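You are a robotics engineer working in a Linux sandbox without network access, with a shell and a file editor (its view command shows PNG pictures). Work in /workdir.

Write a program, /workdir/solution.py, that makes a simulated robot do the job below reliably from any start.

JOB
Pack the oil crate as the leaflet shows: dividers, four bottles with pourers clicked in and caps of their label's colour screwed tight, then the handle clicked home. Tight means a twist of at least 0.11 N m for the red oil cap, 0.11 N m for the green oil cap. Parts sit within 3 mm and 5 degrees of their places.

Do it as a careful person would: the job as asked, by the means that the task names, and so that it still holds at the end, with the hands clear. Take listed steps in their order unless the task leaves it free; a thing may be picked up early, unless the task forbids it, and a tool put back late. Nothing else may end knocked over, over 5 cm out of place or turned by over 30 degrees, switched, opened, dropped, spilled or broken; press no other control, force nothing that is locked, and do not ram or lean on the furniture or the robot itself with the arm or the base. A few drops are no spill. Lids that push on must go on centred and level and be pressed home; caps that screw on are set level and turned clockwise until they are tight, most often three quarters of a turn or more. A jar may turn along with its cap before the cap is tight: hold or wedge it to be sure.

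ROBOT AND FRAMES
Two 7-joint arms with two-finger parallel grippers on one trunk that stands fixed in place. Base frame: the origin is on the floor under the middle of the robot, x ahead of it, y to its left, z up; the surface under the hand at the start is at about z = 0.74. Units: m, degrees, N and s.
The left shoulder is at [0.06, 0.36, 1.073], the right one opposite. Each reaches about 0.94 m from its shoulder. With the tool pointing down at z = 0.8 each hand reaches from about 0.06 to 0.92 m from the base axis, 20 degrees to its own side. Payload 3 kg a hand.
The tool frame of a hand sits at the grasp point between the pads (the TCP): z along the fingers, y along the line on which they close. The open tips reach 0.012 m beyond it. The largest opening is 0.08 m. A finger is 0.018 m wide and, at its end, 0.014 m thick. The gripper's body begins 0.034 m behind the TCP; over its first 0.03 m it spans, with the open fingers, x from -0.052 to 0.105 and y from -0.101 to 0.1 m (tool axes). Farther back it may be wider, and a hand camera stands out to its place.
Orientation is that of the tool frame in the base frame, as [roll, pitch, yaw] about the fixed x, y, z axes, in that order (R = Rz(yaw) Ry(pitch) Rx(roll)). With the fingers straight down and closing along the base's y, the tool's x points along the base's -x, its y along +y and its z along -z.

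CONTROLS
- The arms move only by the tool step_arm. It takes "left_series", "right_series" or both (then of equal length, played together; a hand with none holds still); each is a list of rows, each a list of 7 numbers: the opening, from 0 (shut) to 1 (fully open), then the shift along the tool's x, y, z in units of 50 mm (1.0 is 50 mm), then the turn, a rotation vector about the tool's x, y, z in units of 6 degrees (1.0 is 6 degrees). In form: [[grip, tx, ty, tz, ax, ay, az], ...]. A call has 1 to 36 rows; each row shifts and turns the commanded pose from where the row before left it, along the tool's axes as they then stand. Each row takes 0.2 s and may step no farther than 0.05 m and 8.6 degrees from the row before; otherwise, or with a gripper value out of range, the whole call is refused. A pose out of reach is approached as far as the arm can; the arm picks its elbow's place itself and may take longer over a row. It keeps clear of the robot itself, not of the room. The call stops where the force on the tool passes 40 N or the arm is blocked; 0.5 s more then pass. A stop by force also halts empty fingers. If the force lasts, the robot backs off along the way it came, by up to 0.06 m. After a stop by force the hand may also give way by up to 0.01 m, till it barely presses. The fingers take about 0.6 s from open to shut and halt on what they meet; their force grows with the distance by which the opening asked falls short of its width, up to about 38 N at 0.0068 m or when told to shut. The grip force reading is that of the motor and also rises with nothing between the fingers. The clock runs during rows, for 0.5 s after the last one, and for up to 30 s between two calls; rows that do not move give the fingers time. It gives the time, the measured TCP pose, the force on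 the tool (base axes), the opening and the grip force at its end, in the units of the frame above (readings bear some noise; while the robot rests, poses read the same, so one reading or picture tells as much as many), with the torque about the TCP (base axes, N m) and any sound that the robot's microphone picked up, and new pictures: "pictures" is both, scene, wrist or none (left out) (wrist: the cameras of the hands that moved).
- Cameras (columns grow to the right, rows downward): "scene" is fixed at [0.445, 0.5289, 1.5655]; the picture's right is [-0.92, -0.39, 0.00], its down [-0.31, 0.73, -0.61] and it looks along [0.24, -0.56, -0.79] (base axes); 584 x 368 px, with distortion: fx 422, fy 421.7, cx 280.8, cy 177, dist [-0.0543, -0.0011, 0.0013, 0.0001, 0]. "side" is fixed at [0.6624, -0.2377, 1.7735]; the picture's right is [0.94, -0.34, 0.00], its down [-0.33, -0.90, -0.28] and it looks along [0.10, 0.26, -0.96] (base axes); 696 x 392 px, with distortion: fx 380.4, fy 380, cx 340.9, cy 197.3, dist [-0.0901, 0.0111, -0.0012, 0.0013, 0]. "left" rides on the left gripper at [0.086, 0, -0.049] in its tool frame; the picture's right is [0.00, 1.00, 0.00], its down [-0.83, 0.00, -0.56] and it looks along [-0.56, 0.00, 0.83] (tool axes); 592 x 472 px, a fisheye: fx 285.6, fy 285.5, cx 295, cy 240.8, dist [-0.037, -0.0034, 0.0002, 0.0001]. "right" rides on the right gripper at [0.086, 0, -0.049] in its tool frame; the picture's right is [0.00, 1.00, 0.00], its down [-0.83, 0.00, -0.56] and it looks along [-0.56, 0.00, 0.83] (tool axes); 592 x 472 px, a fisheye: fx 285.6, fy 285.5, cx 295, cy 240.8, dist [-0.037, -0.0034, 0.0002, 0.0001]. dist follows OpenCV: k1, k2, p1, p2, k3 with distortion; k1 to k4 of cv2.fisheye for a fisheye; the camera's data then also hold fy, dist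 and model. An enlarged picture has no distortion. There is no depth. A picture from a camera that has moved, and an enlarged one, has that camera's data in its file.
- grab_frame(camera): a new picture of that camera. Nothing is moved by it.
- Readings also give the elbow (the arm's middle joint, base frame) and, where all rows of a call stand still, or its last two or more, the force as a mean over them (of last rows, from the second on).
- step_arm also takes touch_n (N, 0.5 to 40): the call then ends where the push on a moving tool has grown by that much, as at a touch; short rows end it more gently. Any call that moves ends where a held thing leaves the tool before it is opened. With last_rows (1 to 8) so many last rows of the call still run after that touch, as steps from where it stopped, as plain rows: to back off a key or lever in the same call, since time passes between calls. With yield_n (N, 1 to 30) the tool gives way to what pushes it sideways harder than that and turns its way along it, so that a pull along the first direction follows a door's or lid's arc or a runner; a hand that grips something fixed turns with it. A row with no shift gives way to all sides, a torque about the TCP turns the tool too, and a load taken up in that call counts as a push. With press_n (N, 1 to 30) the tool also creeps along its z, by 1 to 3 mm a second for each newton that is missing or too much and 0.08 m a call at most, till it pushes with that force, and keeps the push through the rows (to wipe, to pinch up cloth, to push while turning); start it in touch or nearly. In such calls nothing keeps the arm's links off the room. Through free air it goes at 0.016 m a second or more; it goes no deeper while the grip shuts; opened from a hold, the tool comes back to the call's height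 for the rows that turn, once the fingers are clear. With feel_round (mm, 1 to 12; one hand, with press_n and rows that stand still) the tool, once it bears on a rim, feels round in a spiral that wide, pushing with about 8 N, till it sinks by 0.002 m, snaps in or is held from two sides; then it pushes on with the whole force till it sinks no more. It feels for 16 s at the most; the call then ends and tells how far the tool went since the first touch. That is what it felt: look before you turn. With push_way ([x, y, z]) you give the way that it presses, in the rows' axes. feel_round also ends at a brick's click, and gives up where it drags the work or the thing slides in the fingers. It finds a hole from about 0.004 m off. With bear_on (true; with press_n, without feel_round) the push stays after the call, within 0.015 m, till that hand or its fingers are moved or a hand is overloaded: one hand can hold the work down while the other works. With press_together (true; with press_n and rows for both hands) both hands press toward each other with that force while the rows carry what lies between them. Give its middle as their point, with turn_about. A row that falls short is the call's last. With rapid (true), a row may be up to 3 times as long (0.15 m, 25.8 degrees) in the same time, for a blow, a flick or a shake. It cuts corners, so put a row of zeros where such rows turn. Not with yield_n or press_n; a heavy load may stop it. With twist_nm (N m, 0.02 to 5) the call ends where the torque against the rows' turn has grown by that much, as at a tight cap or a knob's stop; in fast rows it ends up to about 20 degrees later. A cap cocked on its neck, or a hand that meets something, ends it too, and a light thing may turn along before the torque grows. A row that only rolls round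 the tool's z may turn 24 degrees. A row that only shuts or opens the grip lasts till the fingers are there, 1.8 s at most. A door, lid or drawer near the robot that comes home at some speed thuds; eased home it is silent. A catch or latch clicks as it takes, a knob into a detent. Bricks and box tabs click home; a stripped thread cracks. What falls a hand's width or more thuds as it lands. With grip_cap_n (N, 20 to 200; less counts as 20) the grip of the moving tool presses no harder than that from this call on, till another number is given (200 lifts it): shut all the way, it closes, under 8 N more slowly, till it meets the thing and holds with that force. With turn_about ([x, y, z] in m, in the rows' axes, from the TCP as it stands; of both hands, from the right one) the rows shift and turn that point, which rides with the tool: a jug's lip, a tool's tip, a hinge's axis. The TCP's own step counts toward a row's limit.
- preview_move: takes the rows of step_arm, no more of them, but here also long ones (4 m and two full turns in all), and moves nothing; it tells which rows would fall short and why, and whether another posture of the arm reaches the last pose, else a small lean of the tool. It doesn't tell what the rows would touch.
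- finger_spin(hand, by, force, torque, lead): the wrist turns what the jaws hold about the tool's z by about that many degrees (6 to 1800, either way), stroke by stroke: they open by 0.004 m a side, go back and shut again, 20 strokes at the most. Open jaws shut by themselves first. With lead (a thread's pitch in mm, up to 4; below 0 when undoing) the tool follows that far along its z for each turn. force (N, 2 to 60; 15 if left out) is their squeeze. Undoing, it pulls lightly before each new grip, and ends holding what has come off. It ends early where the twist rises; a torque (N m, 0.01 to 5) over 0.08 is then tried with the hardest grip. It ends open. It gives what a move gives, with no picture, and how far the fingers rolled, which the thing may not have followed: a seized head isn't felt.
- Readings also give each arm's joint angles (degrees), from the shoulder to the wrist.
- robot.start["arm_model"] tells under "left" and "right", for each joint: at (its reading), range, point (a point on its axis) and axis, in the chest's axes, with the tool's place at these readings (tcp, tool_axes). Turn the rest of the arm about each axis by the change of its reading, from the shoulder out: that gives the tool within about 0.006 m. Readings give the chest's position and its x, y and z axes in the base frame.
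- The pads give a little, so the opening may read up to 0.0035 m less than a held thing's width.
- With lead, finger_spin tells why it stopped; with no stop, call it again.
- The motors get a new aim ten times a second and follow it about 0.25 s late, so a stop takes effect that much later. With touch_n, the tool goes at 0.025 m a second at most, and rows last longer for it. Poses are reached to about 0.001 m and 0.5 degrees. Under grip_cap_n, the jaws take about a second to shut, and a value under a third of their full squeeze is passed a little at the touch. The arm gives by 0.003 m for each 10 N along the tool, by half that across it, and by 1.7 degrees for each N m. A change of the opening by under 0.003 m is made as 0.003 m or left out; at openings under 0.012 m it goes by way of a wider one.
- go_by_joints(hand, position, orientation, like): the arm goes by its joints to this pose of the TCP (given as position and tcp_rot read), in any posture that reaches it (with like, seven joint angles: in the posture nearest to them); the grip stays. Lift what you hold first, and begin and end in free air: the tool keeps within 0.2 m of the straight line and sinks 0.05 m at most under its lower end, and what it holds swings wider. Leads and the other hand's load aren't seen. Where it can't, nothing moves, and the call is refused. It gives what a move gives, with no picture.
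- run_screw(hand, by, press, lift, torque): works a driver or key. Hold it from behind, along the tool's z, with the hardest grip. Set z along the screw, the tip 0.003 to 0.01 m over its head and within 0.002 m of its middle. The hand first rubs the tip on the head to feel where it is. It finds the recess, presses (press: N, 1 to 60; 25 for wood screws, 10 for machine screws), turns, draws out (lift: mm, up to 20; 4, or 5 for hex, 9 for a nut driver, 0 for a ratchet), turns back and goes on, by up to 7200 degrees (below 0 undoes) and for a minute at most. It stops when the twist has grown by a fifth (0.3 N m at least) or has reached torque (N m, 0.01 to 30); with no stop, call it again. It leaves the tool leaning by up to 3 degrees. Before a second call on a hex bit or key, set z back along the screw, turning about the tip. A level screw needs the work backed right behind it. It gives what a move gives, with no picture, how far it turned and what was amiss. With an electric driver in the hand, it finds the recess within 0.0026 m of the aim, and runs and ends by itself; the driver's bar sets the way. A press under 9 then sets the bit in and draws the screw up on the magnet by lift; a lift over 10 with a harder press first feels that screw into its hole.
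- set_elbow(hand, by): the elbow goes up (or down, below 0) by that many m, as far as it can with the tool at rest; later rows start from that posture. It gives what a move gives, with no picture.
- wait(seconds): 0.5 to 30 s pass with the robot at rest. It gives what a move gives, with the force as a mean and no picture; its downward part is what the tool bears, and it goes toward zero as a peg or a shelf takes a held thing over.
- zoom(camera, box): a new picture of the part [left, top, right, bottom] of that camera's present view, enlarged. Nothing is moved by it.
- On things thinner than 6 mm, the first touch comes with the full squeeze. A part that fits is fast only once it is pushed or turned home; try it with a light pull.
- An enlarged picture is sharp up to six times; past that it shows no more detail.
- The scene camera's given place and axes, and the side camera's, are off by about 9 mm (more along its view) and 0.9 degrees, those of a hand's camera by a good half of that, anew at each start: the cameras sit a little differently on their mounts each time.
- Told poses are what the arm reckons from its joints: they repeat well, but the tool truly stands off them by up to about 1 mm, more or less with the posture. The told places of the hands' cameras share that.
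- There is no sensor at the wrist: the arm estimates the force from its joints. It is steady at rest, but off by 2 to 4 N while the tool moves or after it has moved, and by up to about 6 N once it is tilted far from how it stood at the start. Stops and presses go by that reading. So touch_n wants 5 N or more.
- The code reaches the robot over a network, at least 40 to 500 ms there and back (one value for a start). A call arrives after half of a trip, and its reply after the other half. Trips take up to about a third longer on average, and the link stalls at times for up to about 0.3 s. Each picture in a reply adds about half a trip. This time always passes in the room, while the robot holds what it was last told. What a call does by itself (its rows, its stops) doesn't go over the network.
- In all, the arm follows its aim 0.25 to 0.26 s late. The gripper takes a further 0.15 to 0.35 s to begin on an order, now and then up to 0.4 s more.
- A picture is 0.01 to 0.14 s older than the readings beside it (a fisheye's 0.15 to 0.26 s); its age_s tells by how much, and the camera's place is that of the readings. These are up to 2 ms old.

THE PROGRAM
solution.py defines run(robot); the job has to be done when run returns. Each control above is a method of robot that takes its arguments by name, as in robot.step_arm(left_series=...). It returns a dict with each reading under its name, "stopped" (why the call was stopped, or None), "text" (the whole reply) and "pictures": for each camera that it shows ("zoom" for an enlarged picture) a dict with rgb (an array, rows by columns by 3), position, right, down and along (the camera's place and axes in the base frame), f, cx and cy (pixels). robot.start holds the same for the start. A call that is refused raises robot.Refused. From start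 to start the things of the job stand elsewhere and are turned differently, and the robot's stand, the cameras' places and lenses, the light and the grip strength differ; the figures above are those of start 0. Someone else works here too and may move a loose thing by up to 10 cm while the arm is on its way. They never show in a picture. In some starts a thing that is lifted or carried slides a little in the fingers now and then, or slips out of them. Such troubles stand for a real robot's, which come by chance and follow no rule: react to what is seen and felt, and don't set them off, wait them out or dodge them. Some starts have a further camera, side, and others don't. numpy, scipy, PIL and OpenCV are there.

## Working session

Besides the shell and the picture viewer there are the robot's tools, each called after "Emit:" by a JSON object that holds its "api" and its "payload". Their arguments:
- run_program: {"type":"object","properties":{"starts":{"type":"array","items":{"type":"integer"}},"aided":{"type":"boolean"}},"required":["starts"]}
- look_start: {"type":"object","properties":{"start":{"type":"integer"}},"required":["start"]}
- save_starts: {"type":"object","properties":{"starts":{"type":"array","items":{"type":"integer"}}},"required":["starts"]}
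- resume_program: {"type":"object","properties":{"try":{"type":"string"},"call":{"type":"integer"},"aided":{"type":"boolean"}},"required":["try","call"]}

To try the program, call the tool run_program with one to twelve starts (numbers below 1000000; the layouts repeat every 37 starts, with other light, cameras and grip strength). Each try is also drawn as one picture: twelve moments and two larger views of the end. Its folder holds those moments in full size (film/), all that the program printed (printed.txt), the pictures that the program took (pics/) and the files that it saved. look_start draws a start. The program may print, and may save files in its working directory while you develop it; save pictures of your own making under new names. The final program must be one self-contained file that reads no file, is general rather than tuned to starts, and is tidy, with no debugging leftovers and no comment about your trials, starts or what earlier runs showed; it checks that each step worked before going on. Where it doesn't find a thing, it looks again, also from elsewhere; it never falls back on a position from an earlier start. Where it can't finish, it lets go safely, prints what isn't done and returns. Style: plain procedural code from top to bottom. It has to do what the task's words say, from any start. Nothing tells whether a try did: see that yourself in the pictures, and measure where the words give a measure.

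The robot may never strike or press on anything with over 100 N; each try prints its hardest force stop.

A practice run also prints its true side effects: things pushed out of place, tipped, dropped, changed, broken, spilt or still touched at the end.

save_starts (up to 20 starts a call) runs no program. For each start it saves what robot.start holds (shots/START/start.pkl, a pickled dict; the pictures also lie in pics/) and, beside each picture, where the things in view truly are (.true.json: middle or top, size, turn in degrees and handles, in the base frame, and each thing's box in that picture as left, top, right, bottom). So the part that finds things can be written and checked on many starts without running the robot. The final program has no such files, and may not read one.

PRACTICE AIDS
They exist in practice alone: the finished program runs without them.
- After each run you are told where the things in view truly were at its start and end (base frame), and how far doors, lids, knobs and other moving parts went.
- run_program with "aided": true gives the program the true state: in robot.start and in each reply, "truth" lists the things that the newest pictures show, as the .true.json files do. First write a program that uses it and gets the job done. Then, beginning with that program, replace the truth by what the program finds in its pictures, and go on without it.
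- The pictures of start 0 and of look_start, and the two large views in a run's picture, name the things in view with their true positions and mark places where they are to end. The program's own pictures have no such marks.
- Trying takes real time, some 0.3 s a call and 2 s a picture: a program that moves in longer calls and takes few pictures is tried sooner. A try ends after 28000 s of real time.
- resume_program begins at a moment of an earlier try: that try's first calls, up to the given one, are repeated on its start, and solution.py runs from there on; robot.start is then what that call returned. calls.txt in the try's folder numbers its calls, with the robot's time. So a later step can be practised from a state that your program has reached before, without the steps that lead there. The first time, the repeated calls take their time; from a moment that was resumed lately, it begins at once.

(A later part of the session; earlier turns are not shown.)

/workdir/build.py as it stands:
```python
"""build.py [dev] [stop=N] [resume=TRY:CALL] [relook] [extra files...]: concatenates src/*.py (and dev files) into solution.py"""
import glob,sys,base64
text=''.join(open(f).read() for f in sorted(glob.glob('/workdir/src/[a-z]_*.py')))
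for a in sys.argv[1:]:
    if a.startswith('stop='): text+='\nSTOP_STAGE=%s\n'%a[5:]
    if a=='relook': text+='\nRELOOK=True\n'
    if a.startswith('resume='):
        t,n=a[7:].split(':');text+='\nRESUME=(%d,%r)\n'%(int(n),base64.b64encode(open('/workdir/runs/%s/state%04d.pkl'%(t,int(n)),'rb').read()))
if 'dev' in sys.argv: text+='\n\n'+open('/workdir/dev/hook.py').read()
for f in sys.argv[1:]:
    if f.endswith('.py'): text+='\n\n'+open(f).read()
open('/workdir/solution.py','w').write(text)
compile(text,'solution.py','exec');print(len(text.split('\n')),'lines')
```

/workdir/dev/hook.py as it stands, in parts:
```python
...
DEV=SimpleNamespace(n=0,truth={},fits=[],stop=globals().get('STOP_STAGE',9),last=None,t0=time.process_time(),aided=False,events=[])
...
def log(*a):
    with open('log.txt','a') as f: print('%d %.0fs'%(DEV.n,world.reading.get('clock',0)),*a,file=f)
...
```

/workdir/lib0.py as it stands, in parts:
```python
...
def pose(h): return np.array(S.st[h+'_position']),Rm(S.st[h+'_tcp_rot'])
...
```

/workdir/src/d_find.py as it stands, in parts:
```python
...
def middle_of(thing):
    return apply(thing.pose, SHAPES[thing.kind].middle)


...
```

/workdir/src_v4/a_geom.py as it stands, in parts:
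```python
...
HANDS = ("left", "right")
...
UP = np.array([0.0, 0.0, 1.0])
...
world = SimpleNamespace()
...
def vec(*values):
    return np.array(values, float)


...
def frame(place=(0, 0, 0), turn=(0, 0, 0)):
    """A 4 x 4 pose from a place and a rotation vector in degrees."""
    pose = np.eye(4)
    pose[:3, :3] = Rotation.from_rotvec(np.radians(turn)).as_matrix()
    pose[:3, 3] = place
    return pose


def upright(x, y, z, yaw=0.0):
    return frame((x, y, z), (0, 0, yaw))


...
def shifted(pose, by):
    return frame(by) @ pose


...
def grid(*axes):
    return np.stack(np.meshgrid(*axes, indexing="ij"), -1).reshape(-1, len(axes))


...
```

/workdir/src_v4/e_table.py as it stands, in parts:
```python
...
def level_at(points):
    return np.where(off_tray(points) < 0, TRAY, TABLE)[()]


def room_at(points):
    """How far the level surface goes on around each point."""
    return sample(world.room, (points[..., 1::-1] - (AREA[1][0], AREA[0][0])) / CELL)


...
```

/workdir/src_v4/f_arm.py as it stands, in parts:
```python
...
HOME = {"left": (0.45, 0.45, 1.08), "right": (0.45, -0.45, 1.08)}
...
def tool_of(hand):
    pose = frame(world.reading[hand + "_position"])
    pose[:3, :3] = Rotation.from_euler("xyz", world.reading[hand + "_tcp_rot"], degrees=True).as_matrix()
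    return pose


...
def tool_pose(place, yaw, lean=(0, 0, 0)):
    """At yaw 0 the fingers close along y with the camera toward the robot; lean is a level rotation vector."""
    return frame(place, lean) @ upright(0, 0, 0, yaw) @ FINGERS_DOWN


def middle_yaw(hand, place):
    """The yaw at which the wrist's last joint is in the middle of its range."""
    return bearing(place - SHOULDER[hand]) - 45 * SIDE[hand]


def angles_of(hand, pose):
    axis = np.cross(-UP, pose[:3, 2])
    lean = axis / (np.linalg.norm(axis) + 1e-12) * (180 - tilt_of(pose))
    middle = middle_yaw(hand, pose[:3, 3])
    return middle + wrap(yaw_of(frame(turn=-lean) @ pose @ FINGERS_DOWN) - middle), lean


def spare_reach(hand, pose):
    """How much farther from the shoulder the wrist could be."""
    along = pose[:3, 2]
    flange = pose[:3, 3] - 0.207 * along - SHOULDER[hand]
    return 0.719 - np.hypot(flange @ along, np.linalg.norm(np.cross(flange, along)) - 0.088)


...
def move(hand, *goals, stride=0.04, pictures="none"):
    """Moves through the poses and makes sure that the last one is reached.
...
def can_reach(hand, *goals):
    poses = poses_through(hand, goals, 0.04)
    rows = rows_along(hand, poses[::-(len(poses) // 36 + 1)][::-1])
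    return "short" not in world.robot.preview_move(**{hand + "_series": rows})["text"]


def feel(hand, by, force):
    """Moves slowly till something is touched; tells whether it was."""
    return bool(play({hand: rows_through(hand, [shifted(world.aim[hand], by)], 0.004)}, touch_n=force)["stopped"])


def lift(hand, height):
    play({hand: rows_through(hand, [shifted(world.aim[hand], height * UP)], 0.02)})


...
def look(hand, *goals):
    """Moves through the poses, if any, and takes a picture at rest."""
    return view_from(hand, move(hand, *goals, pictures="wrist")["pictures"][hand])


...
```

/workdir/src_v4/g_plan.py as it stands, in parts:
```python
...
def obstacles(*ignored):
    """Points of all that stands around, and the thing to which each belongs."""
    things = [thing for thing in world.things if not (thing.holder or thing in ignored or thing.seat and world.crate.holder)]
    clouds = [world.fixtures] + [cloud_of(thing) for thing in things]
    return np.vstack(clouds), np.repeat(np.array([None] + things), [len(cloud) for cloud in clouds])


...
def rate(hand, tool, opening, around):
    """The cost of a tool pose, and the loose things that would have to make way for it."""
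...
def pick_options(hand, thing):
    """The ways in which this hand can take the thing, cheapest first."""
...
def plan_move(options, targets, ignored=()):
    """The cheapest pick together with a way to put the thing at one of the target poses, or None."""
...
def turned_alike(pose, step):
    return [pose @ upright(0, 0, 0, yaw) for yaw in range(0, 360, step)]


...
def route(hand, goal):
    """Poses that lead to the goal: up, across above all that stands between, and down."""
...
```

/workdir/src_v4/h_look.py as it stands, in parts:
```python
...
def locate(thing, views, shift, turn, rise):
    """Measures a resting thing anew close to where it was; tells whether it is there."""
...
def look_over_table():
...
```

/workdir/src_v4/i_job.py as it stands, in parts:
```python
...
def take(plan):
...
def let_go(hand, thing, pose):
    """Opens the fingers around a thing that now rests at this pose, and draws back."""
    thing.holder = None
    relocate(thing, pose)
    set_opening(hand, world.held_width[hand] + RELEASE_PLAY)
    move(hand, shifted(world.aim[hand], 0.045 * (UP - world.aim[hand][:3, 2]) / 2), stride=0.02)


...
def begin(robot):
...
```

View /workdir/view/a.png

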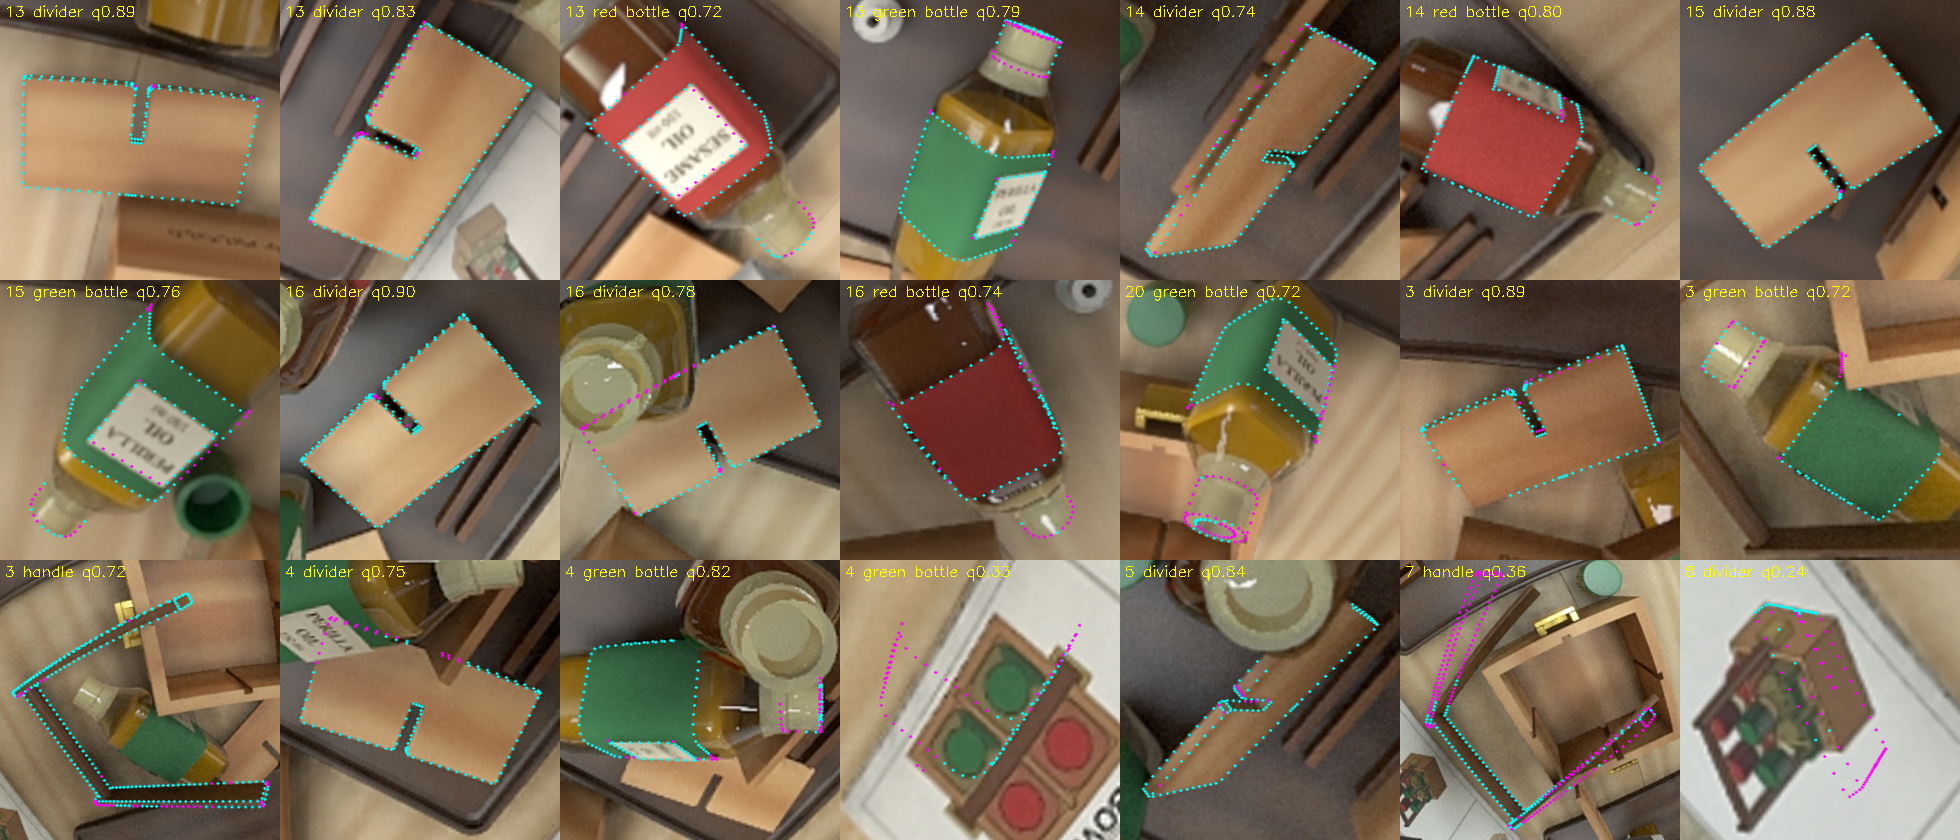

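```bash
cd /workdir && cat > dev/x8.py <<'E'
# fingertip length, standing a divider, hand-to-hand closeness
def truth_of(robot,name,p):
    r=robot.grab_frame(camera='left');c=[t for t in r['truth'] if name in t['name']]
    t=min(c,key=lambda t:np.linalg.norm(vec(*t['centre'])-p));return t['centre'],t['yaw'],t['tilt']
def _run(robot):
    begin(robot);look_over_table()
    spots=grid(np.arange(.45,.8,.01),np.arange(-.1,.45,.01),[0]);pts=obstacles()[0];pts=pts[pts[:,2]>.755]
    free=np.minimum(room_at(spots)+.02,cKDTree(pts[:,:2]).query(spots[:,:2])[0]);spot=spots[free.argmax()];log('spot',spot,free.max(),level_at(spot))
    d=min((t for t in world.things if t.kind=='divider'),key=lambda t:t.pose[0,3])
    for k in range(4):
        plan=plan_move([o for o in pick_options('left',d) if not o.blockers],turned_alike(upright(*spot[:2],level_at(spot)),15))
        if not plan or plan.blockers: log('no plan');break
        take(plan);lift('left',.025)
        tip=frame(turn=(0,(0,0,6,-10)[k],0))
        move('left',*route('left',shifted(plan.put@tip,.025*UP)));feel('left',-.04*UP,(6,12,12,12)[k])
        let_go('left',d,plan.target);log('STAND',k,truth_of(robot,'divider',middle_of(d)))
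        if not locate(d,[look('left')],.008,8,.0003): break
    # the two hands at 90 degrees
    for h in HANDS: lift(h,max(0,1.05-tool_of(h)[2,3]))
    place=vec(.6,0,1.02);world.opening={'left':.056,'right':.023}
    T=frame(place,(45,0,0))@frame((0,0,-.028))
    b=T@frame((.028,0,.047))@tool_pose((0,0,0),180)
    a=T@frame((-.042,.0105,.028),(-90,0,0))@tool_pose((0,0,0),0)
    for h,g in (('left',a),('right',b)):
        log(h,angles_of(h,g),spare_reach(h,g),middle_yaw(h,g[:3,3]))
        try:
            move(h,g@frame((0,0,-.12)));log('pre',world.reading[h+'_joint angles'],can_reach(h,g),DEV.text[:300]);move(h,g,stride=.02);log('at',world.reading[h+'_joint angles'],world.reading[h+'_wrist_force'])
        except Trouble: log(DEV.text[:600])
    look('right');look('left');robot.grab_frame(camera='scene')
    for h in HANDS: move(h,world.aim[h]@frame((0,0,-.12)),tool_pose(HOME[h],0))
    s=spots[np.argsort(-free*(np.linalg.norm(spots-spot,axis=1)>.09))[0]];world.opening['left']=.03
    p=min((tool_pose(vec(*s[:2],level_at(s)+.02),y) for y in range(-90,90,15)),key=lambda p:(lambda r:r[0]+9*len(r[1]))(rate('left',p,.03,obstacles())))
    move('left',*route('left',p));feel('left',-.015*UP,5);log('tip',tool_of('left')[2,3]-level_at(s),world.reading['left_wrist_force'])
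def verdict(robot): pass
E
python build.py dev dev/x8.py
```

```text
2019 lines
```

Emit:
{"api": "run_program", "payload": {"starts": [3,13,20], "aided": true}}

```text
start 3: the program ran to its end; ended at 83 s after 22 calls; force stops 0; side effects: none; picture: runs/037_start3/film.png
truly, at the start (base frame, m): oil gift crate middle [0.579, -0.15, 0.773], turned 176.0 degrees; slotted divider middle [0.698, 0.113, 0.773], turned -91.0 degrees; slotted divider middle [0.743, 0.112, 0.773], turned -91.0 degrees; sesame oil bottle middle [0.624, 0.164, 0.809], turned -91.0 degrees; sesame oil bottle middle [0.62, -0.425, 0.809], turned -90.0 degrees; perilla oil bottle middle [0.641, 0.075, 0.809], turned 124.0 degrees; perilla oil bottle middle [0.587, -0.308, 0.809], turned -49.0 degrees; oil pourer middle [0.524, 0.168, 0.756], turned -14.0 degrees; red oil cap middle [0.456, 0.113, 0.755], turned 100.0 degrees; oil pourer middle [0.587, -0.374, 0.756], turned -10.0 degrees; red oil cap middle [0.515, -0.321, 0.76], turned 82.0 degrees; oil pourer middle [0.454, 0.04, 0.751], turned 80.0 degrees; green oil cap middle [0.61, 0.282, 0.755], turned -60.0 degrees; oil pourer middle [0.527, -0.39, 0.756], turned 35.0 degrees; green oil cap middle [0.552, -0.462, 0.76], turned -169.0 degrees; crate handle middle [0.73, -0.375, 0.825], turned -90.0 degrees
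truly, at the end (base frame, m): oil gift crate middle [0.579, -0.15, 0.773], turned 176.0 degrees; slotted divider middle [0.698, 0.113, 0.773], turned -91.0 degrees; slotted divider middle [0.743, 0.112, 0.773], turned -91.0 degrees; sesame oil bottle middle [0.624, 0.164, 0.809], turned -91.0 degrees; sesame oil bottle middle [0.62, -0.425, 0.809], turned -90.0 degrees; perilla oil bottle middle [0.641, 0.075, 0.809], turned 124.0 degrees; perilla oil bottle middle [0.587, -0.308, 0.809], turned -49.0 degrees; oil pourer middle [0.524, 0.168, 0.756], turned -14.0 degrees; red oil cap middle [0.456, 0.113, 0.755], turned 100.0 degrees; oil pourer middle [0.587, -0.374, 0.756], turned -10.0 degrees; red oil cap middle [0.515, -0.321, 0.76], turned 82.0 degrees; oil pourer middle [0.454, 0.04, 0.751], turned 80.0 degrees; green oil cap middle [0.61, 0.282, 0.755], turned -60.0 degrees; oil pourer middle [0.527, -0.39, 0.756], turned 35.0 degrees; green oil cap middle [0.552, -0.462, 0.76], turned -169.0 degrees; crate handle middle [0.73, -0.375, 0.825], turned -90.0 degrees

start 13: the program ran to its end; ended at 116 s after 49 calls; force stops 0; side effects: none; picture: runs/037_start13/film.png
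truly, at the start (base frame, m): oil gift crate middle [0.69, -0.073, 0.773], turned -176.0 degrees; slotted divider middle [0.695, 0.185, 0.773], turned -90.0 degrees; slotted divider middle [0.74, 0.185, 0.773], turned -90.0 degrees; sesame oil bottle middle [0.645, 0.273, 0.809], turned -104.0 degrees; sesame oil bottle middle [0.61, -0.382, 0.809], turned -89.0 degrees; perilla oil bottle middle [0.594, 0.113, 0.809], turned 59.0 degrees; perilla oil bottle middle [0.619, -0.315, 0.809], turned -109.0 degrees; oil pourer middle [0.55, 0.213, 0.756], turned -90.0 degrees; red oil cap middle [0.496, 0.192, 0.76], turned 135.0 degrees; oil pourer middle [0.539, -0.362, 0.756], turned -89.0 degrees; red oil cap middle [0.518, -0.147, 0.755], turned 117.0 degrees; oil pourer middle [0.457, 0.123, 0.751], turned -130.0 degrees; green oil cap middle [0.54, 0.269, 0.76], turned -150.0 degrees; oil pourer middle [0.538, -0.306, 0.756], turned -89.0 degrees; green oil cap middle [0.491, -0.312, 0.76], turned 83.0 degrees; crate handle middle [0.719, -0.33, 0.825], turned -89.0 degrees
truly, at the end (base frame, m): oil gift crate middle [0.69, -0.073, 0.773], turned -176.0 degrees; slotted divider middle [0.541, -0.028, 0.742], turned -90.0 degrees; slotted divider middle [0.74, 0.185, 0.773], turned -90.0 degrees; sesame oil bottle middle [0.645, 0.273, 0.809], turned -104.0 degrees; sesame oil bottle middle [0.61, -0.382, 0.809], turned -89.0 degrees; perilla oil bottle middle [0.594, 0.113, 0.809], turned 59.0 degrees; perilla oil bottle middle [0.619, -0.315, 0.809], turned -109.0 degrees; oil pourer middle [0.55, 0.213, 0.756], turned -90.0 degrees; red oil cap middle [0.496, 0.192, 0.76], turned 135.0 degrees; oil pourer middle [0.539, -0.362, 0.756], turned -89.0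 degrees; red oil cap middle [0.518, -0.147, 0.755], turned 117.0 degrees; oil pourer middle [0.457, 0.123, 0.751], turned -130.0 degrees; green oil cap middle [0.54, 0.269, 0.76], turned -150.0 degrees; oil pourer middle [0.538, -0.306, 0.756], turned -89.0 degrees; green oil cap middle [0.491, -0.312, 0.76], turned 83.0 degrees; crate handle middle [0.719, -0.33, 0.825], turned -89.0 degrees
Traceback (most recent call last):
  File "solution.py", line 1969, in run
    try: _run(robot)
         ~~~~^^^^^^^
  File "solution.py", line 1997, in _run
    take(plan);lift('left',.025)
    ~~~~^^^^^^
  File "solution.py", line 1909, in take
    _take(plan);log('  width',width_of(plan.hand))
    ~~~~~^^^^^^
  File "solution.py", line 1414, in take
    raise Trouble(f"the fingers didn't close well on the {thing.kind}")
<run_path>.Trouble: the fingers didn't close well on the divider

start 20: the program ran to its end; ended at 84 s after 23 calls; force stops 0; side effects: none; picture: runs/037_start20/film.png
truly, at the start (base frame, m): oil gift crate middle [0.611, 0.033, 0.773], turned -73.0 degrees; slotted divider middle [0.745, 0.285, 0.773], turned -90.0 degrees; slotted divider middle [0.79, 0.285, 0.773], turned -90.0 degrees; sesame oil bottle middle [0.668, 0.378, 0.809], turned -88.0 degrees; sesame oil bottle middle [0.592, -0.256, 0.809], turned 147.0 degrees; perilla oil bottle middle [0.676, 0.26, 0.809], turned 145.0 degrees; perilla oil bottle middle [0.662, -0.129, 0.809], turned -98.0 degrees; oil pourer middle [0.6, 0.313, 0.756], turned -90.0 degrees; red oil cap middle [0.582, 0.179, 0.76], turned -50.0 degrees; oil pourer middle [0.677, -0.224, 0.756], turned -104.0 degrees; red oil cap middle [0.57, -0.14, 0.76], turned -90.0 degrees;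 oil pourer middle [0.544, 0.25, 0.756], turned -147.0 degrees; green oil cap middle [0.503, 0.326, 0.755], turned 65.0 degrees; oil pourer middle [0.578, -0.198, 0.756], turned 103.0 degrees; green oil cap middle [0.665, -0.332, 0.76], turned -120.0 degrees; crate handle middle [0.78, -0.225, 0.825], turned -90.0 degrees
truly, at the end (base frame, m): oil gift crate middle [0.611, 0.033, 0.773], turned -73.0 degrees; slotted divider middle [0.745, 0.285, 0.773], turned -90.0 degrees; slotted divider middle [0.79, 0.285, 0.773], turned -90.0 degrees; sesame oil bottle middle [0.668, 0.378, 0.809], turned -88.0 degrees; sesame oil bottle middle [0.592, -0.256, 0.809], turned 147.0 degrees; perilla oil bottle middle [0.676, 0.26, 0.809], turned 145.0 degrees; perilla oil bottle middle [0.662, -0.129, 0.809], turned -98.0 degrees; oil pourer middle [0.6, 0.313, 0.756], turned -90.0 degrees; red oil cap middle [0.582, 0.179, 0.76], turned -50.0 degrees; oil pourer middle [0.677, -0.224, 0.756], turned -104.0 degrees; red oil cap middle [0.57, -0.14, 0.76], turned -90.0 degrees; oil pourer middle [0.544, 0.25, 0.756], turned -147.0 degrees; green oil cap middle [0.503, 0.326, 0.755], turned 65.0 degrees; oil pourer middle [0.578, -0.198, 0.756], turned 103.0 degrees; green oil cap middle [0.665, -0.332, 0.76], turned -120.0 degrees; crate handle middle [0.78, -0.225, 0.825], turned -90.0 degrees
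Traceback (most recent call last):
  File "solution.py", line 1969, in run
    try: _run(robot)
         ~~~~^^^^^^^
  File "solution.py", line 2017, in _run
    move('left',*route('left',p));feel('left',-.015*UP,5);log('tip',tool_of('left')[2,3]-level_at(s),world.reading['left_wrist_force'])
    ~~~~^^^^^^^^^^^^^^^^^^^^^^^^^
  File "solution.py", line 941, in move
    raise Trouble(f"the {hand} arm doesn't reach its aim")
<run_path>.Trouble: the left arm doesn't reach its aim
```

```bash
cd /workdir && for d in runs/037_*; do echo "== $d"; grep -v "locate\|width\|TAKE\|touch_n': 8" $d/log.txt | sed 's/  */ /g' | cut -c1-330; done
```

```text
== runs/037_start13
7 19s STOCK missing [] []
7 19s spot [ 0.51 -0.03 0. ] 0.10182143226038981 0.74
18 74s l {'touch_n': 6} [0.5096, -0.0299, 0.7874] [-179.9, 0.1, 89.8] F [-0.4, -0.6, 1.3] w 0.0048 ['stopped in row 9 (left hand): TOUCH']
21 76s STAND 0 ([0.51, -0.028, 0.768], -90.0, 0)
29 89s l {'touch_n': 12} [0.51, -0.0301, 0.7873] [179.9, 0.0, 89.7] F [0.2, -0.2, 0.3] w 0.0048 ['stopped in row 10 (left hand): TOUCH']
32 92s STAND 1 ([0.51, -0.029, 0.768], -90.0, 0)
40 104s l {'touch_n': 12} [0.5113, -0.0301, 0.7912] [-179.7, -5.5, 90.1] F [-0.4, -1.0, -1.5] w 0.0048 ['stopped in row 9 (left hand): TOUCH']
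43 107s STAND 2 ([0.541, -0.028, 0.742], -90.0, 90)
44 108s TRUTH divider None off by [ 31. 2. -26.] tilt 90
49 116s TROUBLE the fingers didn't close well on the divider
49 116s Traceback (most recent call last):
 File "solution.py", line 1969, in run
 try: _run(robot)
 ~~~~^^^^^^^
 File "solution.py", line 1997, in _run
 take(plan);lift('left',.025)
 ~~~~^^^^^^
 File "solution.py", line 1909, in take
 ~~~~~^^^^^^
 File "solution.py", line 1414, in take
 raise Trouble(f"the fingers didn't close well on the {thing.kind}")
<run_path>.Trouble: the fingers didn't close well on the divider

== runs/037_start20
7 18s STOCK missing [] []
7 18s spot [0.75 0.08 0. ] 0.08670840274707667 0.74
7 18s no plan
9 50s left (np.float64(-2.842170943040401e-14), array([-45., -0., 0.])) 0.25768156826921756 -80.2978330590469
11 56s pre [-19.9, -5.1, 36.8, 124.3, 56.5, 58.8, -13.1] True every row is in reach
12 58s at [-12.1, 9.8, 42.2, 123.2, 55.8, 40.0, -13.0] [1.0, 1.0, 2.2]
12 58s right (np.float64(180.0), array([45., 0., -0.])) 0.19475491900171438 76.38943747635814
14 60s pre [-35.7, 10.3, 53.9, 111.6, 43.1, 55.7, -186.4] True every row is in reach
15 62s at [-23.8, 25.0, 53.7, 111.9, 35.0, 37.9, -181.8] [0.0, -0.4, -0.5]
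23 84s TROUBLE the left arm doesn't reach its aim
23 84s Traceback (most recent call last):
 File "solution.py", line 1969, in run
 try: _run(robot)
 ~~~~^^^^^^^
 File "solution.py", line 2017, in _run
 move('left',*route('left',p));feel('left',-.015*UP,5);log('tip',tool_of('left')[2,3]-level_at(s),world.reading['left_wrist_force'])
 ~~~~^^^^^^^^^^^^^^^^^^^^^^^^^
 File "solution.py", line 941, in move
 raise Trouble(f"the {hand} arm doesn't reach its aim")
<run_path>.Trouble: the left arm doesn't reach its aim

== runs/037_start3
7 19s STOCK missing [] []
7 19s spot [0.71 0.31 0. ] 0.08739784182587514 0.74
7 19s no plan
9 51s left (np.float64(-2.842170943040401e-14), array([-45., -0., 0.])) 0.25768156826921756 -80.2978330590469
11 57s pre [-7.5, -4.4, 25.0, 124.2, 54.8, 58.1, -12.1] True every row is in reach
12 59s at [-0.9, 8.6, 30.4, 123.0, 58.4, 41.5, -14.7] [-3.3, 1.0, 3.6]
12 59s right (np.float64(180.0), array([45., 0., -0.])) 0.19475491900171438 76.38943747635814
14 61s pre [-48.3, 15.2, 68.5, 112.0, 36.3, 52.9, -182.5] True every row is in reach
15 64s at [-29.4, 28.8, 60.4, 112.3, 27.6, 35.9, -177.1] [2.4, 1.6, 0.2]
22 83s l {'touch_n': 5} [0.5096, 0.3103, 0.752] [180.0, -0.2, 134.8] F [-2.4, 3.1, -0.3] w 0.03 ['stopped in row 4 (left hand): TOUCH']
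22 83s tip 0.01200000000000001 [-2.4, 3.1, -0.3]
```

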